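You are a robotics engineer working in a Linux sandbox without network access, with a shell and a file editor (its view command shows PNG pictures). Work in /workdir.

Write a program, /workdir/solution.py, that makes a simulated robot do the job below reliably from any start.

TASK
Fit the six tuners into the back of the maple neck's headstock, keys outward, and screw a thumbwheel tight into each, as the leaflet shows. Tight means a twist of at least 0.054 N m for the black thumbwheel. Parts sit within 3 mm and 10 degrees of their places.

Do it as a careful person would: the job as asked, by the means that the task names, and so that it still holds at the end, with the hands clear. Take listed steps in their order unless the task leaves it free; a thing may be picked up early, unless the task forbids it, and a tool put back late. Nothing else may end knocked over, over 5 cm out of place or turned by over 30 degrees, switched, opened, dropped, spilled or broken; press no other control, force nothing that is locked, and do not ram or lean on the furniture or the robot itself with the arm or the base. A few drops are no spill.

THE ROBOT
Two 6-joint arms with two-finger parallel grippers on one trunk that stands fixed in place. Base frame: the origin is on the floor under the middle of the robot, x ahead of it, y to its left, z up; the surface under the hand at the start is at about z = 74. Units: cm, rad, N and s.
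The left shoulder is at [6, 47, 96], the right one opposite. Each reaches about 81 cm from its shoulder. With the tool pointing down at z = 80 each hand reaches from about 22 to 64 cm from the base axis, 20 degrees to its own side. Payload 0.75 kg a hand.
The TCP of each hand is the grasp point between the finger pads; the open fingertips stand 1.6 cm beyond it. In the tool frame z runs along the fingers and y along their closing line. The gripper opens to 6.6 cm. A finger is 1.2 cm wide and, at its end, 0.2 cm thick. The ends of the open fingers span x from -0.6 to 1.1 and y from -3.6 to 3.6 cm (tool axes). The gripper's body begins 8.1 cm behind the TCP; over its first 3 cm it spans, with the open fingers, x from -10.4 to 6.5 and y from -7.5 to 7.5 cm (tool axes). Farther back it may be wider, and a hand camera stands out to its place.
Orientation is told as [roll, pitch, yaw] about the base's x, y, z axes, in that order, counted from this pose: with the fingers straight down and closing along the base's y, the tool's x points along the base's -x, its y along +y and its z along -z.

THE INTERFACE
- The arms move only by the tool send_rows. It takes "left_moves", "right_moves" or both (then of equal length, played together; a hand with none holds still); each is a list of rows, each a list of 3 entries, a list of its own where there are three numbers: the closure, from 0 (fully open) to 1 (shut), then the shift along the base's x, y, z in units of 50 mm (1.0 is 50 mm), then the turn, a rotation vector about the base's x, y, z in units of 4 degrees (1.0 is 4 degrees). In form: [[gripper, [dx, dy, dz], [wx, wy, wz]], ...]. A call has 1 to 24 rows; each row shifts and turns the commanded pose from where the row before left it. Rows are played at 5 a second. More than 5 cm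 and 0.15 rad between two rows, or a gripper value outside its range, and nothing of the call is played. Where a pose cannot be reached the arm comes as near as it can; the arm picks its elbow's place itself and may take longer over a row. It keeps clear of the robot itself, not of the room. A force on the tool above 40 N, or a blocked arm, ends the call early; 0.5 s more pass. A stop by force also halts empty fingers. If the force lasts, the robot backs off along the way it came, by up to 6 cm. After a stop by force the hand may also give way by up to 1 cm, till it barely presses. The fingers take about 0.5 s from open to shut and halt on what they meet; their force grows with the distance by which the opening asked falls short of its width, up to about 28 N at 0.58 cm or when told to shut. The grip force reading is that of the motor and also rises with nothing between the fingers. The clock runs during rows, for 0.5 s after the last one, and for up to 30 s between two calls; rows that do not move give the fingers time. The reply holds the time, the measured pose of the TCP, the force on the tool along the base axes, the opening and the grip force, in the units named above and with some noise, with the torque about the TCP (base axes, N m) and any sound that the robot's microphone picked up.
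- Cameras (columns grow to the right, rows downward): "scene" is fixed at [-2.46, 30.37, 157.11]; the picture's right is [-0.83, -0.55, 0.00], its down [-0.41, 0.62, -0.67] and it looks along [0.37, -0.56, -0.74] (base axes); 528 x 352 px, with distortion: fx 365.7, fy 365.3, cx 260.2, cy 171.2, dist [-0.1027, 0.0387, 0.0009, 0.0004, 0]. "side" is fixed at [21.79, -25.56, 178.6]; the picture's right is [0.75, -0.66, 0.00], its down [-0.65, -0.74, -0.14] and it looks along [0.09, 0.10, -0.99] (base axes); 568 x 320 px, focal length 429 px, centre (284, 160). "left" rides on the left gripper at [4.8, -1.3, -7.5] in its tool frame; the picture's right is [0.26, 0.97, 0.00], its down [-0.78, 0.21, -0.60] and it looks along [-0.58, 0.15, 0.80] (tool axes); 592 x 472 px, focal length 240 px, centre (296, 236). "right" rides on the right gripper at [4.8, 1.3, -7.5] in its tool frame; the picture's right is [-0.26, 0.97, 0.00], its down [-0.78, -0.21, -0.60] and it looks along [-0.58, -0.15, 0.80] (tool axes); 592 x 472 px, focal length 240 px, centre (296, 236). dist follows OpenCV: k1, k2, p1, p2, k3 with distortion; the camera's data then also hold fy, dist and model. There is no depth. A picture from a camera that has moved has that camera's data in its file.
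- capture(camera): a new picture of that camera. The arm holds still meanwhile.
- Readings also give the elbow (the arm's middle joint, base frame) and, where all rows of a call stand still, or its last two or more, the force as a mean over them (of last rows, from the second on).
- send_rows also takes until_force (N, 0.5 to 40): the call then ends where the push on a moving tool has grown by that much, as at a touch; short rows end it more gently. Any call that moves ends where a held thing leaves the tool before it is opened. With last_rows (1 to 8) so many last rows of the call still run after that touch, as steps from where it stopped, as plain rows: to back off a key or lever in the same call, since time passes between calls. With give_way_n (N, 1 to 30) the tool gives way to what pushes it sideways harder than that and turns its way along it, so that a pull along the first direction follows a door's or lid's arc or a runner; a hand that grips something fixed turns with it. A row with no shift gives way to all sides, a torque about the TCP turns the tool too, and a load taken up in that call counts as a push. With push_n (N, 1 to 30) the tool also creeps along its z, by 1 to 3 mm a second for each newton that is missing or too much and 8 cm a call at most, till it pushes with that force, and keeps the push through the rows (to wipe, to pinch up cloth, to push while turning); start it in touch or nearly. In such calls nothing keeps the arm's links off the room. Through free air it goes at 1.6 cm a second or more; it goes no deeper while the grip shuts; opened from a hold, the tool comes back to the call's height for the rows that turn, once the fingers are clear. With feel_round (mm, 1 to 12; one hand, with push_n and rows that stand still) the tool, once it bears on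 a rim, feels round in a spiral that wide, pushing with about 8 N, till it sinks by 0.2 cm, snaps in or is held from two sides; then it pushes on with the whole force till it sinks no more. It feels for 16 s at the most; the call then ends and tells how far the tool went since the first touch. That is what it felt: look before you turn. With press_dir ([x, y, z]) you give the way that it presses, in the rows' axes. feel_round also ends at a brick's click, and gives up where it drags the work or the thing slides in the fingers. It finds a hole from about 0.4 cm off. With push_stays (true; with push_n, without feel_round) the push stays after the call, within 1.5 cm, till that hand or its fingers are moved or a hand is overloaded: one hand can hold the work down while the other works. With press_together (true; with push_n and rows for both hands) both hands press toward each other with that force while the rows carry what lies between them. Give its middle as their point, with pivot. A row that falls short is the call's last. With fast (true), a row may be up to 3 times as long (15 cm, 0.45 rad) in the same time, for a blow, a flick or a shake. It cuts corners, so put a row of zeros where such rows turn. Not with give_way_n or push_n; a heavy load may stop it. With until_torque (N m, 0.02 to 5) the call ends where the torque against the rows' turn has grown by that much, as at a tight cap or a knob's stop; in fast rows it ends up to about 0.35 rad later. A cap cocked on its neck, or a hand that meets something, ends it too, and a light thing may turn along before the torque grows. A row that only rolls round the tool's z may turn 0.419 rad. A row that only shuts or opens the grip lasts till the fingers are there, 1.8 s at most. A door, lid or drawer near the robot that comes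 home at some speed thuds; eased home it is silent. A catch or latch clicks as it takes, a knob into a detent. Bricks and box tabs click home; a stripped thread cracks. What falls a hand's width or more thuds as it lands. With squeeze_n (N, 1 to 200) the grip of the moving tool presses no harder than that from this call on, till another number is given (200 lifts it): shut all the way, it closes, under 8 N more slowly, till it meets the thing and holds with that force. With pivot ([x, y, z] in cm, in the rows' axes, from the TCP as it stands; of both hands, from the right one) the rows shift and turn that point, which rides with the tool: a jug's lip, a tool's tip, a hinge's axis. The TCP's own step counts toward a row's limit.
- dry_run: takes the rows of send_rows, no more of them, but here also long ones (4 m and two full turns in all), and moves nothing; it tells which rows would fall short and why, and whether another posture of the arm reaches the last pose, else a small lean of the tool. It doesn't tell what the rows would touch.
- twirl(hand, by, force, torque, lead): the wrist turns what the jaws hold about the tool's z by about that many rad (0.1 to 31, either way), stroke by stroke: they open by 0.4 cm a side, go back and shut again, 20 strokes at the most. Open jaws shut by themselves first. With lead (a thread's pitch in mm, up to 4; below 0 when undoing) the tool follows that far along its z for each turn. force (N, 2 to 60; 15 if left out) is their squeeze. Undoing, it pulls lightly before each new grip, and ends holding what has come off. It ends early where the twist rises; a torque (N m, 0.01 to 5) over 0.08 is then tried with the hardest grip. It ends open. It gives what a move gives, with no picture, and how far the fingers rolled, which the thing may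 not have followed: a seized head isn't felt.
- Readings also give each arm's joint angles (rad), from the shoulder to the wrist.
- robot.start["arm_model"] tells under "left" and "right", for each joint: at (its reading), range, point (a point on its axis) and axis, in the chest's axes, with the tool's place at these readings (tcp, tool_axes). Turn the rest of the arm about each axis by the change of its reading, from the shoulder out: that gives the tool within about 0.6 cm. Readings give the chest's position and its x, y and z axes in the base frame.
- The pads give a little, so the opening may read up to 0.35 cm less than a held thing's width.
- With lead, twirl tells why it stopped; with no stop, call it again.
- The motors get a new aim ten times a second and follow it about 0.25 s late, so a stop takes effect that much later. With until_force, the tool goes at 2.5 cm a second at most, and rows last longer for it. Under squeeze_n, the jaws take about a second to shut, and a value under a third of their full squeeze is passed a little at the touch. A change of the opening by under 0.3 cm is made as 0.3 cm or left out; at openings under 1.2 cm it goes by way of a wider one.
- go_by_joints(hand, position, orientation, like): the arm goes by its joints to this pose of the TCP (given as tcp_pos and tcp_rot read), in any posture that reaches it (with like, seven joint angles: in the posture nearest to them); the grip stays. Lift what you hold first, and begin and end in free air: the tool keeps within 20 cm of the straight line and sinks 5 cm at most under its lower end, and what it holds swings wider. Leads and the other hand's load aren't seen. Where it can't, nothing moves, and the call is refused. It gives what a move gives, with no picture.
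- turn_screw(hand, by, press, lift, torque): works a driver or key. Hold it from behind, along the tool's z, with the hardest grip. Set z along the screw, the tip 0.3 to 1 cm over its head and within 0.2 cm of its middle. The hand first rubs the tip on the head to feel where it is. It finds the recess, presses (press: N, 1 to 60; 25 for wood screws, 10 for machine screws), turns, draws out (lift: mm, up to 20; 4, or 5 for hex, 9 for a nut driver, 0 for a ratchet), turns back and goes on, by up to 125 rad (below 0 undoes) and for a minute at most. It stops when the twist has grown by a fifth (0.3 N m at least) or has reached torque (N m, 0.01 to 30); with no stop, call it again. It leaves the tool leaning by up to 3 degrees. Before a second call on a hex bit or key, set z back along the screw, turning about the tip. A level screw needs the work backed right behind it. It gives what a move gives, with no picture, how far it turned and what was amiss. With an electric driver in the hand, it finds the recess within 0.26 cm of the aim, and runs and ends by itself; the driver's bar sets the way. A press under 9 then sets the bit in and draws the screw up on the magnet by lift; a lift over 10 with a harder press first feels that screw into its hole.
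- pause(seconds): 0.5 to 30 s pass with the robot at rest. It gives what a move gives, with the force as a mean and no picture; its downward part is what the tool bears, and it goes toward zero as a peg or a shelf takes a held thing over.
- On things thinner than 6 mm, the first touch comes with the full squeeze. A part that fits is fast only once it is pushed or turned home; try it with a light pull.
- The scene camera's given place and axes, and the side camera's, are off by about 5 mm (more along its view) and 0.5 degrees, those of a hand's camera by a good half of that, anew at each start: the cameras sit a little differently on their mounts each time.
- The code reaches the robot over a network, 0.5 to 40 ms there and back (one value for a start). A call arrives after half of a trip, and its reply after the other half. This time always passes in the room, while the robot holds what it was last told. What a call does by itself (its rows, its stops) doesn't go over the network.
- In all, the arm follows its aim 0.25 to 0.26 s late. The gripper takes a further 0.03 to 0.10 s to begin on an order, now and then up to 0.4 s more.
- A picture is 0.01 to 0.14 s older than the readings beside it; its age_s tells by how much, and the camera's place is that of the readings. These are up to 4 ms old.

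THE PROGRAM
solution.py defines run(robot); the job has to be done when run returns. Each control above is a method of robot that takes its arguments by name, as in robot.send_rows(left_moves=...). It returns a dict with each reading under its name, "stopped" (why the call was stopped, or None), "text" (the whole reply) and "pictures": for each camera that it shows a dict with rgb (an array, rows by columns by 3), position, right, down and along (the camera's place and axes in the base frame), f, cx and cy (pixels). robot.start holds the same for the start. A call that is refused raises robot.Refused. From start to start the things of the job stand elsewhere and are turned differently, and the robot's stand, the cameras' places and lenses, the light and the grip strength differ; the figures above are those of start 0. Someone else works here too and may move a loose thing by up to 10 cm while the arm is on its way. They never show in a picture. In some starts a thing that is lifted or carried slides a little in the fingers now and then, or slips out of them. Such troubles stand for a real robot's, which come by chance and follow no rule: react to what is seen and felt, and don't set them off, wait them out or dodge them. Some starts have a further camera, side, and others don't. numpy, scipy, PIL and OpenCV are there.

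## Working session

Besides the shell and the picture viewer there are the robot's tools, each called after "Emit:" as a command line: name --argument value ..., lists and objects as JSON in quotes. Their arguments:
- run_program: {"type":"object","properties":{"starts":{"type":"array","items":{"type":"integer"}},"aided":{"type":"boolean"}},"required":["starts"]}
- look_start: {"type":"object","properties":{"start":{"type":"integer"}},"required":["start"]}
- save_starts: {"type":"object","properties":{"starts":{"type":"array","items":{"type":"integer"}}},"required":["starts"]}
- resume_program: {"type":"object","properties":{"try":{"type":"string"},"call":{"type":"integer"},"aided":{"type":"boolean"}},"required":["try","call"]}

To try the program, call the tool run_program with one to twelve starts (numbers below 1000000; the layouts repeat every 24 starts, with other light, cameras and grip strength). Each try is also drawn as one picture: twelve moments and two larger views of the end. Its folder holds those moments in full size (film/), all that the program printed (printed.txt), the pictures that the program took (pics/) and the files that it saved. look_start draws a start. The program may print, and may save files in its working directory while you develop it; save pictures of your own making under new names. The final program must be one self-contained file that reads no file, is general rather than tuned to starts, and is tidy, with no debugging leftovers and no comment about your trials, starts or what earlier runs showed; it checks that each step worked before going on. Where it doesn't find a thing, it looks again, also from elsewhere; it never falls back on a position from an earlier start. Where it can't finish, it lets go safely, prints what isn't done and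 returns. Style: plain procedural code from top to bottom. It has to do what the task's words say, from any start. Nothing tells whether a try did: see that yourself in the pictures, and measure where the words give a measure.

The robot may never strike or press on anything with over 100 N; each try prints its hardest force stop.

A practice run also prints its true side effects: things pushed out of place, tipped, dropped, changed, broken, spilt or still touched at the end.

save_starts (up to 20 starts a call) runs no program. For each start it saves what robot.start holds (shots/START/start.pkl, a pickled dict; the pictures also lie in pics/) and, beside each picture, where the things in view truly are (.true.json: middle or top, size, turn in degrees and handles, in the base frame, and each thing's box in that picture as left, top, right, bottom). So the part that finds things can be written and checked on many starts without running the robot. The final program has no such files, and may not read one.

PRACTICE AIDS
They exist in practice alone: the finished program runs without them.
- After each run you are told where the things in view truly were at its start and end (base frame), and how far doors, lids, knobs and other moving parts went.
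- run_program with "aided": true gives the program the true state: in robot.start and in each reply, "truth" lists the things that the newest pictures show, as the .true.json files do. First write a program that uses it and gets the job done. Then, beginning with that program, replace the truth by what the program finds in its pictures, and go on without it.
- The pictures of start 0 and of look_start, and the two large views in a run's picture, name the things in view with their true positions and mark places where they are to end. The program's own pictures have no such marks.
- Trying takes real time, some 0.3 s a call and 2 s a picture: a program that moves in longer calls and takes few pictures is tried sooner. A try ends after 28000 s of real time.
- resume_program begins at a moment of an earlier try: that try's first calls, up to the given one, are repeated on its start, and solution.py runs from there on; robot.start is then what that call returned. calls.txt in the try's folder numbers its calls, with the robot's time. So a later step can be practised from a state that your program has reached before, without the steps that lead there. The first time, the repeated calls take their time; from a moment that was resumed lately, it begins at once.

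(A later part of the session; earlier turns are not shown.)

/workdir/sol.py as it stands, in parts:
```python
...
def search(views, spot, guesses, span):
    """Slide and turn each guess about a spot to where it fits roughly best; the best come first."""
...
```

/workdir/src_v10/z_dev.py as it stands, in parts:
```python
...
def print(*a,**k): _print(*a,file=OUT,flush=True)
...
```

Emit:
run_program --starts '[338,362,386,410,295,319,225,229]' --aided true

```text
start 338: the program ran to its end; ended at 2572 s after 1558 calls; force stops 2, the hardest at 40 N; side effects: none; picture: runs/060_start338/film.png
truly, at the start (base frame, cm): treble side tuner middle [37.0, -1.8, 75.3], turned 97.0 degrees; treble side tuner middle [54.9, 0.3, 76.6], turned -80.0 degrees; treble side tuner middle [55.9, -5.1, 76.6], turned -80.0 degrees; bass side tuner middle [46.7, 4.5, 76.6], turned -80.0 degrees; bass side tuner middle [47.7, -0.9, 76.6], turned -80.0 degrees; bass side tuner middle [47.1, -15.2, 75.3], turned 164.0 degrees; black thumbwheel middle [41.7, -11.6, 74.8], turned 92.0 degrees; black thumbwheel middle [54.4, -40.1, 74.8], turned -78.0 degrees; black thumbwheel middle [54.5, -20.4, 74.8], turned -138.0 degrees; black thumbwheel middle [57.2, -13.0, 74.8], turned 64.0 degrees; black thumbwheel middle [39.4, -37.4, 74.8], turned 108.0 degrees; black thumbwheel middle [55.8, -28.2, 74.8], turned -82.0 degrees; thumbwheel block middle [48.3, -27.0, 74.8], turned -90.0 degrees; tuner block middle [51.3, -0.5, 75.6], turned -80.0 degrees; red tape gun middle [55.6, 19.4, 76.9], turned 2.0 degrees; maple guitar neck middle [64.3, -29.2, 77.6], turned -90.0 degrees
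truly, at the end (base frame, cm): treble side tuner middle [68.4, -7.8, 78.0], turned -91.0 degrees; treble side tuner middle [68.4, -3.8, 78.0], turned -88.0 degrees; treble side tuner middle [68.4, 0.2, 78.0], turned -93.0 degrees; bass side tuner middle [60.1, -3.8, 78.0], turned -89.0 degrees; bass side tuner middle [60.1, 0.2, 78.0], turned -88.0 degrees; bass side tuner middle [60.1, -7.8, 78.0], turned -89.0 degrees; black thumbwheel middle [66.9, -0.2, 80.0], turned 138.0 degrees; black thumbwheel middle [54.4, -40.1, 74.8], turned -78.0 degrees; black thumbwheel middle [54.5, -20.4, 74.8], turned -138.0 degrees; black thumbwheel middle [57.2, -13.0, 74.8], turned 64.0 degrees; black thumbwheel middle [39.4, -37.4, 74.8], turned 108.0 degrees; black thumbwheel middle [55.8, -28.2, 74.8], turned -82.0 degrees; thumbwheel block middle [48.3, -27.0, 74.8], turned -90.0 degrees; maple guitar neck middle [64.3, -28.5, 77.6], turned -90.0 degrees; brown carton back bottom flap middle [44.4, 42.5, 75.1], turned to 0.0 degrees (shut 90.0, open 0.0); brown carton right wall middle [53.3, 39.0, 74.4], turned to 2.0 degrees (shut 90.0, open 0.0)
truly, parts that move: brown carton back bottom flap turns from 90 (shut) to 0 (open) degrees: 0 at the start, 0 to 0 on the way, 0 at the end; brown carton right wall turns from 90 (shut) to 0 (open) degrees: 2 at the start, 2 to 2 on the way, 2 at the end; brown carton back wall turns from 90 (shut) to 0 (open) degrees: 178 at the start, 178 to 178 on the way, 178 at the end; brown carton right bottom flap turns from 90 (shut) to 0 (open) degrees: -0 at the start, -0 to -0 on the way, -0 at the end
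END MARK 112111 turns[0.  0.  2.4 0.  0.  0. ] 2571.9

start 362: the program ran to its end; ended at 3866 s after 2116 calls; force stops 0; side effects: none; picture: runs/060_start362/film.png
truly, at the start (base frame, cm): treble side tuner middle [37.0, -1.8, 75.3], turned 96.0 degrees; treble side tuner middle [54.9, 0.3, 76.6], turned -80.0 degrees; treble side tuner middle [55.9, -5.1, 76.6], turned -80.0 degrees; bass side tuner middle [46.7, 4.5, 76.6], turned -80.0 degrees; bass side tuner middle [47.7, -1.0, 76.6], turned -80.0 degrees; bass side tuner middle [47.1, -15.3, 75.3], turned 164.0 degrees; black thumbwheel middle [41.7, -11.6, 74.8], turned 92.0 degrees; black thumbwheel middle [54.3, -40.1, 74.8], turned -78.0 degrees; black thumbwheel middle [54.5, -20.4, 74.8], turned -138.0 degrees; black thumbwheel middle [57.2, -13.0, 74.8], turned 64.0 degrees; black thumbwheel middle [39.4, -37.4, 74.8], turned 108.0 degrees; black thumbwheel middle [55.8, -28.2, 74.8], turned -82.0 degrees; thumbwheel block middle [48.3, -27.0, 74.8], turned -90.0 degrees; tuner block middle [51.3, -0.5, 75.6], turned -80.0 degrees; red tape gun middle [55.7, 19.4, 76.9], turned 2.0 degrees; maple guitar neck middle [64.3, -29.2, 77.6], turned -90.0 degrees
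truly, at the end (base frame, cm): treble side tuner middle [68.4, -7.9, 78.0], turned -93.0 degrees; treble side tuner middle [68.3, -3.9, 78.0], turned -93.0 degrees; treble side tuner middle [68.3, 0.1, 78.0], turned -94.0 degrees; bass side tuner middle [60.0, -3.7, 78.0], turned -93.0 degrees; bass side tuner middle [60.0, 0.3, 78.0], turned -93.0 degrees; bass side tuner middle [60.0, -7.7, 78.0], turned -94.0 degrees; black thumbwheel middle [66.8, -0.2, 80.0], turned 139.0 degrees; black thumbwheel middle [66.8, -4.2, 80.0], turned -113.0 degrees; black thumbwheel middle [61.4, -4.3, 80.0], turned -115.0 degrees; black thumbwheel middle [66.9, -8.2, 80.0], turned 26.0 degrees; black thumbwheel middle [61.5, -8.3, 80.0], turned -174.0 degrees; black thumbwheel middle [61.4, -0.3, 80.0], turned -41.0 degrees; thumbwheel block middle [48.3, -27.0, 74.8], turned -90.0 degrees; maple guitar neck middle [64.2, -28.5, 77.6], turned -90.0 degrees; brown carton right bottom flap middle [44.8, 39.0, 74.4], turned to -0.0 degrees (shut 90.0, open 0.0); brown carton back bottom flap middle [44.4, 42.5, 75.1], turned to 0.0 degrees (shut 90.0, open 0.0)
truly, parts that move: brown carton right bottom flap turns from 90 (shut) to 0 (open) degrees: -0 at the start, -0 to -0 on the way, -0 at the end; brown carton back bottom flap turns from 90 (shut) to 0 (open) degrees: 0 at the start, 0 to 0 on the way, 0 at the end
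END MARK 333333 turns[3.8 3.8 3.7 3.9 3.7 3.7] 3866.1

start 386: the program ran to its end; ended at 4027 s after 2184 calls; force stops 1, the hardest at 40 N; side effects: none; picture: runs/060_start386/film.png
truly, at the start (base frame, cm): treble side tuner middle [37.0, -1.8, 75.3], turned 96.0 degrees; treble side tuner middle [54.9, 0.3, 76.6], turned -80.0 degrees; treble side tuner middle [55.9, -5.1, 76.6], turned -80.0 degrees; bass side tuner middle [46.7, 4.5, 76.6], turned -80.0 degrees; bass side tuner middle [47.7, -1.0, 76.6], turned -80.0 degrees; bass side tuner middle [47.1, -15.3, 75.3], turned 164.0 degrees; black thumbwheel middle [41.7, -11.6, 74.8], turned 92.0 degrees; black thumbwheel middle [54.3, -40.1, 74.8], turned -78.0 degrees; black thumbwheel middle [54.5, -20.4, 74.8], turned -138.0 degrees; black thumbwheel middle [57.2, -13.0, 74.8], turned 64.0 degrees; black thumbwheel middle [39.4, -37.4, 74.8], turned 108.0 degrees; black thumbwheel middle [55.8, -28.2, 74.8], turned -82.0 degrees; tuner block middle [51.3, -0.5, 75.6], turned -80.0 degrees; red tape gun middle [55.7, 19.4, 76.9], turned 2.0 degrees; brown carton right bottom flap middle [44.8, 39.0, 74.4], turned to -0.0 degrees (shut 90.0, open 0.0); thumbwheel block middle [48.3, -27.0, 74.8], turned -90.0 degrees
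truly, at the end (base frame, cm): treble side tuner middle [68.5, -7.4, 78.0], turned -93.0 degrees; treble side tuner middle [68.5, -3.4, 78.0], turned -93.0 degrees; treble side tuner middle [68.5, 0.6, 78.0], turned -92.0 degrees; bass side tuner middle [60.1, -3.2, 78.0], turned -94.0 degrees; bass side tuner middle [60.1, 0.8, 78.0], turned -93.0 degrees; bass side tuner middle [60.1, -7.2, 78.0], turned -94.0 degrees; black thumbwheel middle [67.0, 0.2, 80.0], turned 131.0 degrees; black thumbwheel middle [67.0, -3.8, 80.0], turned -122.0 degrees; black thumbwheel middle [61.6, -3.8, 80.0], turned -112.0 degrees; black thumbwheel middle [61.6, 0.2, 80.0], turned 88.0 degrees; black thumbwheel middle [61.6, -7.8, 80.0], turned -160.0 degrees; black thumbwheel middle [67.0, -7.8, 80.0], turned -142.0 degrees; thumbwheel block middle [48.3, -27.0, 74.8], turned -90.0 degrees; maple guitar neck middle [64.3, -28.0, 77.6], turned -90.0 degrees; brown carton right bottom flap middle [44.8, 39.0, 74.4], turned to -0.0 degrees (shut 90.0, open 0.0); brown carton back bottom flap middle [44.4, 42.5, 75.1], turned to 0.0 degrees (shut 90.0, open 0.0)
truly, parts that move: brown carton right bottom flap turns from 90 (shut) to 0 (open) degrees: -0 at the start, -0 to -0 on the way, -0 at the end; brown carton back bottom flap turns from 90 (shut) to 0 (open) degrees: 0 at the start, 0 to 0 on the way, 0 at the end; brown carton back wall turns from 90 (shut) to 0 (open) degrees: 178 at the start, 178 to 178 on the way, 178 at the end; brown carton right wall turns from 90 (shut) to 0 (open) degrees: 2 at the start, 2 to 2 on the way, 2 at the end
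END MARK 333333 turns[3.8 3.8 3.7 3.9 3.7 3.8] 4027.0

start 410: the program ran to its end; ended at 4064 s after 2240 calls; force stops 1, the hardest at 40 N; side effects: none; picture: runs/060_start410/film.png
truly, at the start (base frame, cm): treble side tuner middle [37.0, -1.8, 75.3], turned 96.0 degrees; treble side tuner middle [54.9, 0.3, 76.6], turned -80.0 degrees; treble side tuner middle [55.9, -5.1, 76.6], turned -80.0 degrees; bass side tuner middle [46.7, 4.5, 76.6], turned -80.0 degrees; bass side tuner middle [47.7, -1.0, 76.6], turned -80.0 degrees; bass side tuner middle [47.1, -15.3, 75.3], turned 164.0 degrees; black thumbwheel middle [41.7, -11.6, 74.8], turned 92.0 degrees; black thumbwheel middle [54.3, -40.1, 74.8], turned -78.0 degrees; black thumbwheel middle [54.5, -20.4, 74.8], turned -138.0 degrees; black thumbwheel middle [57.2, -13.0, 74.8], turned 64.0 degrees; black thumbwheel middle [39.4, -37.4, 74.8], turned 108.0 degrees; black thumbwheel middle [55.8, -28.2, 74.8], turned -82.0 degrees; tuner block middle [51.3, -0.5, 75.6], turned -80.0 degrees; red tape gun middle [55.7, 19.4, 76.9], turned 2.0 degrees; thumbwheel block middle [48.3, -27.0, 74.8], turned -90.0 degrees; brown carton back bottom flap middle [44.4, 42.5, 75.1], turned to 0.0 degrees (shut 90.0, open 0.0)
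truly, at the end (base frame, cm): treble side tuner middle [68.5, -7.7, 78.0], turned -92.0 degrees; treble side tuner middle [68.5, -3.7, 78.0], turned -93.0 degrees; treble side tuner middle [68.5, 0.3, 78.0], turned -92.0 degrees; bass side tuner middle [60.2, -3.6, 78.0], turned -94.0 degrees; bass side tuner middle [60.2, 0.4, 78.0], turned -91.0 degrees; bass side tuner middle [60.2, -7.6, 78.0], turned -94.0 degrees; black thumbwheel middle [67.0, -4.1, 80.0], turned -168.0 degrees; black thumbwheel middle [67.0, -8.1, 80.0], turned -130.0 degrees; black thumbwheel middle [61.6, -8.1, 80.0], turned -113.0 degrees; black thumbwheel middle [61.6, -4.1, 80.0], turned 78.0 degrees; black thumbwheel middle [67.0, -0.1, 80.0], turned -129.0 degrees; black thumbwheel middle [61.7, -0.1, 80.0], turned -16.0 degrees; thumbwheel block middle [48.3, -27.0, 74.8], turned -90.0 degrees; maple guitar neck middle [64.3, -28.4, 77.6], turned -90.0 degrees; brown carton back bottom flap middle [44.4, 42.5, 75.1], turned to 0.0 degrees (shut 90.0, open 0.0); brown carton right wall middle [53.3, 39.0, 74.4], turned to 2.0 degrees (shut 90.0, open 0.0)
truly, parts that move: brown carton back bottom flap turns from 90 (shut) to 0 (open) degrees: 0 at the start, 0 to 0 on the way, 0 at the end; brown carton right bottom flap turns from 90 (shut) to 0 (open) degrees: -0 at the start, -0 to -0 on the way, -0 at the end; brown carton right wall turns from 90 (shut) to 0 (open) degrees: 2 at the start, 2 to 2 on the way, 2 at the end
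END MARK 333333 turns[3.8 3.7 3.7 3.9 3.7 3.8] 4063.8

start 295: the program ran to its end; ended at 3794 s after 2042 calls; force stops 4, the hardest at 40 N; side effects: none; picture: runs/060_start295/film.png
truly, at the start (base frame, cm): treble side tuner middle [52.3, -0.4, 76.6], turned -85.0 degrees; treble side tuner middle [52.8, -5.9, 76.6], turned -85.0 degrees; treble side tuner middle [53.2, -11.4, 76.6], turned -85.0 degrees; bass side tuner middle [47.0, 7.6, 75.3], turned -51.0 degrees; bass side tuner middle [45.5, -6.5, 76.6], turned -85.0 degrees; bass side tuner middle [45.9, -12.0, 76.6], turned -85.0 degrees; black thumbwheel middle [39.1, -24.0, 74.8], turned 156.0 degrees; black thumbwheel middle [39.1, -7.2, 74.8], turned 77.0 degrees; black thumbwheel middle [49.9, -39.1, 74.8], turned -148.0 degrees; black thumbwheel middle [57.1, -25.5, 74.8], turned 150.0 degrees; black thumbwheel middle [51.6, -33.9, 75.5], turned 13.0 degrees; black thumbwheel middle [55.9, -18.6, 74.8], turned 17.0 degrees; thumbwheel block middle [48.3, -27.0, 74.8], turned -90.0 degrees; tuner block middle [49.1, -6.4, 75.6], turned -85.0 degrees; maple guitar neck middle [64.3, -29.2, 77.6], turned -90.0 degrees; red tape gun middle [55.7, 19.4, 76.9], turned 2.0 degrees
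truly, at the end (base frame, cm): treble side tuner middle [68.4, -3.4, 78.0], turned -92.0 degrees; treble side tuner middle [68.4, -7.4, 78.0], turned -93.0 degrees; treble side tuner middle [68.4, 0.6, 78.0], turned -93.0 degrees; bass side tuner middle [60.1, -7.3, 78.0], turned -94.0 degrees; bass side tuner middle [60.1, -3.3, 78.0], turned -93.0 degrees; bass side tuner middle [60.1, 0.7, 78.0], turned -93.0 degrees; black thumbwheel middle [66.9, 0.2, 80.0], turned -106.0 degrees; black thumbwheel middle [67.0, -3.8, 80.0], turned 135.0 degrees; black thumbwheel middle [61.5, -7.8, 80.0], turned -60.0 degrees; black thumbwheel middle [67.0, -7.8, 80.0], turned -150.0 degrees; black thumbwheel middle [61.6, -3.8, 80.0], turned 89.0 degrees; black thumbwheel middle [61.6, 0.2, 80.0], turned -15.0 degrees; thumbwheel block middle [48.2, -26.9, 74.8], turned -90.0 degrees; maple guitar neck middle [64.3, -28.1, 77.6], turned -90.0 degrees; brown carton right bottom flap middle [44.8, 39.0, 74.4], turned to -0.0 degrees (shut 90.0, open 0.0); brown carton back bottom flap middle [44.4, 42.5, 75.1], turned to 0.0 degrees (shut 90.0, open 0.0)
truly, parts that move: brown carton right bottom flap turns from 90 (shut) to 0 (open) degrees: -0 at the start, -0 to -0 on the way, -0 at the end; brown carton back bottom flap turns from 90 (shut) to 0 (open) degrees: 0 at the start, 0 to 0 on the way, 0 at the end
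END MARK 333333 turns[3.8 3.8 3.7 3.8 3.7 3.9] 3793.9

start 319: the program ran to its end; ended at 3657 s after 1976 calls; force stops 1, the hardest at 44 N; side effects: none; picture: runs/060_start319/film.png
truly, at the start (base frame, cm): treble side tuner middle [52.3, -0.4, 76.6], turned -85.0 degrees; treble side tuner middle [52.8, -5.9, 76.6], turned -85.0 degrees; treble side tuner middle [53.2, -11.4, 76.6], turned -85.0 degrees; bass side tuner middle [47.0, 7.6, 75.3], turned -51.0 degrees; bass side tuner middle [45.5, -6.5, 76.6], turned -85.0 degrees; bass side tuner middle [45.9, -12.0, 76.6], turned -85.0 degrees; black thumbwheel middle [39.1, -24.0, 74.8], turned 156.0 degrees; black thumbwheel middle [39.1, -7.2, 74.8], turned 77.0 degrees; black thumbwheel middle [49.9, -39.1, 74.8], turned -148.0 degrees; black thumbwheel middle [57.1, -25.5, 74.8], turned 150.0 degrees; black thumbwheel middle [51.6, -33.9, 75.5], turned 13.0 degrees; black thumbwheel middle [55.9, -18.6, 74.8], turned 17.0 degrees; thumbwheel block middle [48.3, -27.0, 74.8], turned -90.0 degrees; tuner block middle [49.1, -6.4, 75.6], turned -85.0 degrees; maple guitar neck middle [64.3, -29.2, 77.6], turned -90.0 degrees; red tape gun middle [55.7, 19.4, 76.9], turned 2.0 degrees
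truly, at the end (base frame, cm): treble side tuner middle [68.5, -3.7, 78.0], turned -93.0 degrees; treble side tuner middle [68.5, -7.7, 78.0], turned -93.0 degrees; treble side tuner middle [68.5, 0.3, 78.0], turned -92.0 degrees; bass side tuner middle [60.2, -7.6, 78.0], turned -94.0 degrees; bass side tuner middle [60.2, -3.6, 78.0], turned -94.0 degrees; bass side tuner middle [60.2, 0.4, 78.0], turned -94.0 degrees; black thumbwheel middle [67.0, -0.1, 80.0], turned -107.0 degrees; black thumbwheel middle [67.0, -4.1, 80.0], turned 134.0 degrees; black thumbwheel middle [61.6, -0.1, 80.0], turned 147.0 degrees; black thumbwheel middle [61.6, -8.1, 80.0], turned -176.0 degrees; black thumbwheel middle [67.0, -8.1, 80.0], turned 103.0 degrees; black thumbwheel middle [61.6, -4.1, 80.0], turned -26.0 degrees; thumbwheel block middle [48.3, -26.9, 74.8], turned -90.0 degrees; maple guitar neck middle [64.3, -28.3, 77.6], turned -90.0 degrees; brown carton back bottom flap middle [44.4, 42.5, 75.1], turned to 0.0 degrees (shut 90.0, open 0.0); tuner block middle [48.9, -6.5, 75.6], turned -85.0 degrees
truly, parts that move: brown carton back bottom flap turns from 90 (shut) to 0 (open) degrees: 0 at the start, 0 to 0 on the way, 0 at the end; brown carton right bottom flap turns from 90 (shut) to 0 (open) degrees: -0 at the start, -0 to -0 on the way, -0 at the end; brown carton back wall turns from 90 (shut) to 0 (open) degrees: 178 at the start, 178 to 178 on the way, 178 at the end; brown carton right wall turns from 90 (shut) to 0 (open) degrees: 2 at the start, 2 to 2 on the way, 2 at the end
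END MARK 333333 turns[3.8 3.7 3.7 3.7 3.7 3.8] 3656.6

start 225: the program ran to its end; ended at 2874 s after 1410 calls; force stops 1, the hardest at 40 N; side effects: none; picture: runs/060_start225/film.png
truly, at the start (base frame, cm): treble side tuner middle [41.1, 0.2, 76.6], turned -91.0 degrees; treble side tuner middle [41.0, -5.3, 76.6], turned -91.0 degrees; treble side tuner middle [41.0, -10.8, 76.6], turned -91.0 degrees; bass side tuner middle [33.7, 0.3, 76.6], turned -91.0 degrees; bass side tuner middle [33.7, -5.2, 76.6], turned -91.0 degrees; bass side tuner middle [33.6, -10.7, 76.6], turned -91.0 degrees; black thumbwheel middle [46.5, -18.6, 74.8], turned -58.0 degrees; black thumbwheel middle [42.4, -17.8, 74.8], turned 161.0 degrees; black thumbwheel middle [37.9, -37.3, 74.8], turned -131.0 degrees; black thumbwheel middle [46.2, -24.5, 74.8], turned 176.0 degrees; black thumbwheel middle [46.9, -29.3, 74.8], turned 4.0 degrees; black thumbwheel middle [45.8, -38.4, 74.8], turned 147.0 degrees; tuner block middle [37.4, -5.4, 75.6], turned -91.0 degrees; maple guitar neck middle [54.3, -29.2, 77.6], turned -90.0 degrees; thumbwheel block middle [38.3, -27.0, 74.8], turned -90.0 degrees; red tape gun middle [45.7, 19.4, 76.9], turned 2.0 degrees
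truly, at the end (base frame, cm): treble side tuner middle [58.4, -7.6, 78.0], turned -94.0 degrees; treble side tuner middle [58.4, -3.6, 78.0], turned -93.0 degrees; treble side tuner middle [58.4, 0.4, 78.0], turned -94.0 degrees; bass side tuner middle [50.0, 0.5, 78.0], turned -94.0 degrees; bass side tuner middle [50.1, -7.5, 78.0], turned -94.0 degrees; bass side tuner middle [50.0, -3.5, 78.0], turned -94.0 degrees; black thumbwheel middle [56.9, -4.0, 80.0], turned -4.0 degrees; black thumbwheel middle [56.9, -8.0, 80.0], turned 114.0 degrees; black thumbwheel middle [51.5, -8.0, 80.0], turned 168.0 degrees; black thumbwheel middle [56.9, 0.0, 80.0], turned -108.0 degrees; black thumbwheel middle [51.5, 0.0, 80.0], turned 60.0 degrees; black thumbwheel middle [51.5, -4.0, 80.0], turned 112.0 degrees; maple guitar neck middle [54.2, -28.2, 77.6], turned -90.0 degrees; thumbwheel block middle [38.3, -27.0, 74.8], turned -90.0 degrees; brown carton right bottom flap middle [34.8, 39.0, 74.4], turned to -0.0 degrees (shut 90.0, open 0.0); brown carton back bottom flap middle [34.4, 42.5, 75.1], turned to 0.0 degrees (shut 90.0, open 0.0)
truly, parts that move: brown carton right bottom flap turns from 90 (shut) to 0 (open) degrees: -0 at the start, -0 to -0 on the way, -0 at the end; brown carton back bottom flap turns from 90 (shut) to 0 (open) degrees: 0 at the start, 0 to 0 on the way, 0 at the end
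END MARK 333333 turns[3.9 3.7 3.8 3.9 3.8 3.9] 2874.4

start 229: the program ran to its end; ended at 2516 s after 1200 calls; force stops 0; side effects: none; picture: runs/060_start229/film.png
truly, at the start (base frame, cm): treble side tuner middle [44.5, 4.1, 76.6], turned -96.0 degrees; treble side tuner middle [43.9, -1.4, 76.6], turned -96.0 degrees; treble side tuner middle [43.3, -6.9, 76.6], turned -96.0 degrees; bass side tuner middle [37.2, 4.9, 76.6], turned -96.0 degrees; bass side tuner middle [36.6, -0.6, 76.6], turned -96.0 degrees; bass side tuner middle [36.0, -6.1, 76.6], turned -96.0 degrees; black thumbwheel middle [46.3, -24.8, 74.8], turned 157.0 degrees; black thumbwheel middle [41.0, -49.0, 74.8], turned 150.0 degrees; black thumbwheel middle [30.5, -44.6, 74.8], turned 21.0 degrees; black thumbwheel middle [30.5, -14.4, 74.8], turned 82.0 degrees; black thumbwheel middle [46.2, -29.9, 74.8], turned 152.0 degrees; black thumbwheel middle [28.5, -33.1, 74.8], turned 7.0 degrees; tuner block middle [40.2, -1.2, 75.6], turned -96.0 degrees; red tape gun middle [45.7, 19.4, 76.9], turned 2.0 degrees; thumbwheel block middle [38.3, -27.0, 74.8], turned -90.0 degrees; maple guitar neck middle [54.3, -29.2, 77.6], turned -90.0 degrees
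truly, at the end (base frame, cm): treble side tuner middle [58.5, -7.7, 78.0], turned -93.0 degrees; treble side tuner middle [58.5, 0.3, 78.0], turned -94.0 degrees; treble side tuner middle [58.5, -3.7, 78.0], turned -93.0 degrees; bass side tuner middle [50.2, -3.5, 78.0], turned -94.0 degrees; bass side tuner middle [50.2, 0.5, 78.0], turned -94.0 degrees; bass side tuner middle [50.1, -7.5, 78.0], turned -94.0 degrees; black thumbwheel middle [57.0, 0.0, 80.0], turned -126.0 degrees; black thumbwheel middle [51.6, -0.1, 80.0], turned -102.0 degrees; black thumbwheel middle [51.6, -8.1, 80.0], turned 94.0 degrees; black thumbwheel middle [57.0, -4.1, 80.0], turned 153.0 degrees; black thumbwheel middle [57.0, -8.1, 80.0], turned -159.0 degrees; black thumbwheel middle [51.6, -4.1, 80.0], turned -78.0 degrees; maple guitar neck middle [54.3, -28.3, 77.6], turned -90.0 degrees; thumbwheel block middle [38.3, -27.0, 74.8], turned -90.0 degrees; brown carton right bottom flap middle [34.8, 39.0, 74.4], turned to -0.0 degrees (shut 90.0, open 0.0); brown carton back bottom flap middle [34.4, 42.5, 75.1], turned to 0.0 degrees (shut 90.0, open 0.0)
truly, parts that move: brown carton right bottom flap turns from 90 (shut) to 0 (open) degrees: -0 at the start, -0 to -0 on the way, -0 at the end; brown carton back bottom flap turns from 90 (shut) to 0 (open) degrees: 0 at the start, 0 to 0 on the way, 0 at the end; brown carton right wall turns from 90 (shut) to 0 (open) degrees: 2 at the start, 2 to 2 on the way, 2 at the end
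END MARK 333333 turns[3.7 3.7 3.7 4.  3.8 3.9] 2516.0
```

```bash
cd /workdir && grep -n "review\|plan_strokes\|stroke\|!!\|FAILED" runs/060_start338/out.txt | cut -c1-190 | head -70
```

```text
23:[94 150s c2] review: 2 head[64.45 -4.79] true[array([64.47, -4.78])] n=12 t*[67.17 -0.72 78.58] y-91 t0 s0.63 |true[ 0.04 -0.03  0.01] y-92 t0
32:[132 225s c2] review: 1 head[64.73 -4.7 ] true[] n=11 t*[67.42 -4.67 78.61] y-93 t2 s0.62 |true[-0.02  0.09 -0.02] y-93 t0
55:!! 221 press_down 410.8 ['the right tool went since the first touch: [0.2, 0.13, -0.04]', 'stopped in row 10 (right hand): the force on the tool passed its limit at 40 N (the readings are
58:[231 424s c2] review: 0 head[64.73 -4.7 ] true[array([64.57, -4.68])] n=10 t*[67.4  -8.61 78.65] y-92 t1 s0.66 |true[ 0.01  0.07 -0.06] y-93 t0
67:[265 498s c2] review: 5 head[64.73 -4.7 ] true[array([64.57, -4.78])] n=9 b*[61.99 -0.79 78.66] y-88 t1 s0.78 |true[ 0.04  0.07 -0.04] y-87 t0
76:[300 569s c1] review: 4 head[64.57 -4.72] true[array([64.57, -4.78])] n=8 b*[61.82 -4.79 78.64] y-91 t0 s0.84 |true[-0.01  0.07 -0.03] y-91 t0
83:!! 327 press_down 633.2 ['the right tool went since the first touch: [0.29, 0.09, 0.02]', 'stopped in row 10 (right hand): the force on the tool passed its limit at 40 N (the readings are
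86:[337 647s c1] review: 3 head[64.71 -4.75] true[array([64.57, -4.78])] n=7 b*[62.02 -8.71 78.63] y-91 t1 s0.85 |true[-0.01 -0.01 -0.04] y-90 t0
103:[414 757s c1] review: 2 head[64.71 -4.75] true[] n=5 t*[67.53 -0.72 78.54] y-89 t2 s0.51 |true[-0.11 -0.    0.02] y-90 t0
106:[414 757s c0] plan_strokes: l60 [46.98 26.98]
115:[570 1018s c0] stroke: FAILED
116:[576 1027s c1] review: 2 head[64.67 -4.52] true[array([64.57, -4.58])] n=5 t*[67.49 -0.47 78.51] y-90 t2 s0.51 |true[-0.08 -0.13  0.04] y-93 t0
119:[576 1027s c0] plan_strokes: l60 [47.14 27.14]
121:[641 1139s c0] stroke: FAILED
122:[648 1149s c1] review: 2 head[64.63 -4.33] true[array([64.57, -4.38])] n=6 t*[67.47 -0.3  78.5 ] y-91 t1 s0.52 |true[-0.06 -0.07  0.06] y-93 t0
125:[648 1149s c0] plan_strokes: l60 [47.27 27.27]
130:[758 1334s c1] review: 2 head[64.63 -4.33] true[array([64.57, -4.28])] n=6 t*[67.54 -0.21 78.52] y-89 t1 s0.52 |true[-0.12 -0.1   0.06] y-92 t0
133:[758 1334s c0] plan_strokes: l60 [47.27 27.27]
137:[921 1590s c0] stroke: FAILED
138:[927 1599s c2] review: 2 head[64.53 -4.19] true[array([64.57, -4.28])] n=7 None
140:[937 1615s c0] move_to: FAILED off[0.04 0.09 0.63]
142:[944 1626s c2] review: 2 head[64.53 -4.19] true[] n=7 None
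147:[950 1635s c2] review: 2 head[64.53 -4.19] true[array([64.57, -4.28])] n=7 None
149:[960 1653s c0] move_to: FAILED off[ 0.11 -0.    0.6 ]
151:[967 1664s c1] review: 2 head[64.53 -4.19] true[array([64.57, -4.28])] n=6 t*[67.37 -0.14 78.5 ] y-88 t1 s0.50 |true[-0.04  0.01  0.07] y-89 t0
154:[967 1664s c0] plan_strokes: l60 [47.4 27.4]
156:!! 1089 stroke 1869.5 ['stopped in row 9 (right hand): the held thing left the tool; the commanded pose is now the measured one']
157:[1092 1873s c0] stroke: FAILED
158:[1098 1883s c1] review: 2 head[64.65 -3.95] true[] n=6 t*[67.44  0.12 78.57] y-88 t4 s0.47 |true[-0.01 -0.08  0.  ] y-89 t0
161:[1098 1883s c0] plan_strokes: l60 [42.49 32.49]
162:[1133 1934s c0] move_to: FAILED off[-0.31 -0.26 -0.41]
163:[1134 1936s c0] stroke: FAILED
164:[1142 1947s c1] review: 2 head[64.65 -3.95] true[array([64.57, -3.98])] n=6 t*[67.47  0.14 78.53] y-94 t1 s0.46 |true[-0.09 -0.03  0.03] y-94 t0
167:[1142 1947s c0] plan_strokes: l60 [42.49 32.49]
169:[1215 2062s c0] move_to: FAILED off[-0.34 -0.26 -0.32]
170:[1216 2064s c0] stroke: FAILED
171:[1223 2074s c1] review: 2 head[64.65 -3.95] true[array([64.57, -3.98])] n=6 t*[67.36  0.12 78.62] y-93 t1 s0.51 |true[ 0.04  0.06 -0.04] y-93 t0
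174:[1223 2074s c0] plan_strokes: l60 [42.49 32.49]
188:[1551 2557s c0] stroke: FAILED
189:[1557 2567s c1] review: 2 head[64.52 -3.91] true[array([64.57, -3.98])] n=6 t*[67.26  0.16 78.58] y-92 t3 s0.52 |true[-0.06 -0.02 -0.01] y-93 t0
```

```bash
cd /workdir && for s in 362 386 410 295 319 225 229; do echo == $s; python3 - $s <<'EOF'
import re,sys
o=[]
for l in open(f'runs/060_start{sys.argv[1]}/out.txt'):
    m=re.search(r'\[(\d+) .*review: (\d) head\[\s*(\S+)\s+(\S+)\s*\].*?(None)?$',l.strip())
    if m: o.append(f"{m[1]}:h{m[2]}:{float(m[4]):.1f}{'N' if m[5] else ''}")
    for k in('turn_home','press_home','twist_home','lay_down','FAILED','insert: False','survey'):
        if k in l: o.append(k.replace('insert: ','ins'))
print(' '.join(o))
EOF
done
```

```text
== 362
survey 88:h2:-4.9 123:h1:-4.9 lay_down 220:h0:-4.9 257:h5:-4.9 292:h4:-4.9 328:h3:-4.9 362:h2:-4.9 732:h2:-4.8 931:h2:-4.6 insFalse 979:h1:-4.6 1157:h1:-4.5 1246:h1:-4.5 1281:h0:-4.5 1412:h0:-4.5 1487:h0:-4.4 1527:h5:-4.4 1636:h5:-4.3 FAILED 1679:h5:-4.3 1708:h5:-4.3 1741:h4:-4.3 1844:h4:-4.3 1901:h4:-4.2 1934:h3:-4.2 2025:h3:-4.1 2079:h3:-4.1 2085:h2:-4.1 2091:h1:-4.1 2097:h0:-4.1 2103:h5:-4.1 2109:h4:-4.1 2115:h3:-4.1
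== 386
survey 86:h2:-5.0 insFalse 132:h1:-5.0N twist_home 165:h1:-5.0 lay_down 294:h0:-5.0 324:h5:-4.9 357:h4:-4.9 394:h3:-4.9 435:h2:-4.9 789:h2:-4.7 956:h2:-4.4 989:h1:-4.4 FAILED 1022:h1:-4.4 1163:h1:-4.4 1240:h1:-4.2 1282:h0:-4.2 1413:h0:-4.2 1494:h0:-4.1 survey 1571:h5:-4.1 1694:h5:-3.9 1762:h5:-3.9 1792:h4:-3.9 1890:h4:-3.8 1945:h4:-3.8 lay_down 2000:h3:-3.8 2079:h3:-3.8 FAILED FAILED 2090:h3:-3.8 2147:h3:-3.7 2153:h2:-3.7 2159:h1:-3.7 2165:h0:-3.7 2171:h5:-3.7 2177:h4:-3.7 2183:h3:-3.7
== 410
survey 81:h2:-4.9 120:h1:-4.9 lay_down 218:h0:-4.9 251:h5:-4.9 292:h4:-4.9 331:h3:-5.0 370:h2:-5.0 FAILED insFalse FAILED insFalse FAILED insFalse FAILED insFalse lay_down 450:h2:-5.0 FAILED 485:h2:-5.0 FAILED 602:h2:-4.8 FAILED FAILED 633:h2:-4.8 838:h2:-4.7 FAILED 920:h2:-4.6 FAILED 1007:h2:-4.3 1027:h2:-4.3 1062:h1:-4.3 1243:h1:-4.3 1332:h1:-4.3 1373:h0:-4.3 1511:h0:-4.2 FAILED 1529:h0:-4.2 1590:h0:-4.2 1628:h5:-4.2 1752:h5:-4.2 FAILED 1809:h5:-4.2 1830:h5:-4.2 1865:h4:-4.2 FAILED 1898:h4:-4.2 1974:h4:-4.1 2030:h4:-4.1 2067:h3:-4.1 2148:h3:-4.1 2203:h3:-4.1 2209:h2:-4.1 2215:h1:-4.1 2221:h0:-4.1 2227:h5:-4.1 2233:h4:-4.1 2239:h3:-4.1
== 295
survey FAILED insFalse 95:h2:-5.3 135:h1:-5.3 180:h0:-5.3 223:h5:-5.3 262:h4:-5.3 lay_down 327:h3:-5.2 insFalse 373:h2:-5.2 FAILED 412:h2:-5.2 FAILED 584:h2:-5.1 668:h2:-5.0 812:h2:-4.7 854:h1:-4.7 FAILED FAILED 921:h1:-4.7 1031:h1:-4.7 1125:h1:-4.6 insFalse 1165:h0:-4.6 1288:h0:-4.6 1354:h0:-4.5 1385:h5:-4.5 FAILED 1415:h5:-4.4 FAILED 1484:h5:-4.4 FAILED 1514:h5:-4.4 1540:h5:-4.4 1610:h5:-4.3 1639:h4:-4.3 FAILED 1679:h4:-4.2 1755:h4:-4.2 FAILED FAILED 1806:h4:-4.2 FAILED 1816:h4:-4.2 1832:h4:-4.2 1863:h3:-4.2 1957:h3:-4.1 2003:h3:-4.0 2010:h2:-4.0 2017:h1:-4.0 2023:h0:-4.0 2029:h5:-4.0 2035:h4:-4.0 2041:h3:-4.0
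== 319
survey 81:h2:-4.9 120:h1:-4.8 FAILED insFalse 162:h0:-4.8 204:h5:-4.8 248:h4:-4.8 lay_down 306:h3:-4.8 337:h2:-4.8 676:h2:-4.8 824:h2:-4.5 859:h1:-4.5 FAILED 912:h1:-4.5 1033:h1:-4.4 FAILED 1067:h1:-4.4 FAILED 1086:h1:-4.4 1146:h1:-4.4 1181:h0:-4.4 1290:h0:-4.4 1353:h0:-4.3 1380:h5:-4.3 FAILED 1495:h5:-4.2 1520:h5:-4.2 1591:h5:-4.2 1627:h4:-4.2 FAILED 1637:h4:-4.2 1740:h4:-4.2 1787:h4:-4.1 1819:h3:-4.1 1898:h3:-4.0 1938:h3:-4.0 1944:h2:-4.0 1950:h1:-4.0 1956:h0:-4.0 1963:h5:-4.0 1969:h4:-4.0 1975:h3:-4.0
== 225
survey 82:h2:-4.9 114:h1:-5.0 150:h0:-4.8 182:h5:-4.8 216:h4:-4.6 256:h3:-4.5 287:h2:-4.5 378:h2:-4.5 433:h2:-4.5 529:h2:-4.3 583:h2:-4.3 611:h1:-4.3 690:h1:-4.2 727:h1:-4.2 762:h0:-4.2 842:h0:-4.2 FAILED 878:h0:-4.2 899:h0:-4.1 935:h5:-4.1 1012:h5:-4.1 FAILED 1058:h5:-4.1 1071:h5:-4.0 1098:h4:-4.0 1170:h4:-4.0 1212:h4:-4.0 1247:h3:-4.0 1318:h3:-4.0 1372:h3:-4.0 1378:h2:-4.0 1384:h1:-4.0 1390:h0:-4.0 1397:h5:-4.0 1403:h4:-4.0 1409:h3:-4.0
== 229
survey 79:h2:-5.2 FAILED insFalse 129:h1:-5.2 166:h0:-5.2 199:h5:-5.0 229:h4:-5.0 264:h3:-5.0 295:h2:-5.0 370:h2:-4.8 420:h2:-4.8 455:h1:-4.8 524:h1:-4.6 567:h1:-4.6 605:h0:-4.6 677:h0:-4.5 715:h0:-4.5 757:h5:-4.5 834:h5:-4.4 877:h5:-4.2 914:h4:-4.2 982:h4:-4.2 1025:h4:-4.2 1054:h3:-4.2 1124:h3:-4.2 1163:h3:-4.2 1169:h2:-4.2 1175:h1:-4.2 1181:h0:-4.2 1187:h5:-4.2 1193:h4:-4.2 1199:h3:-4.2
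```

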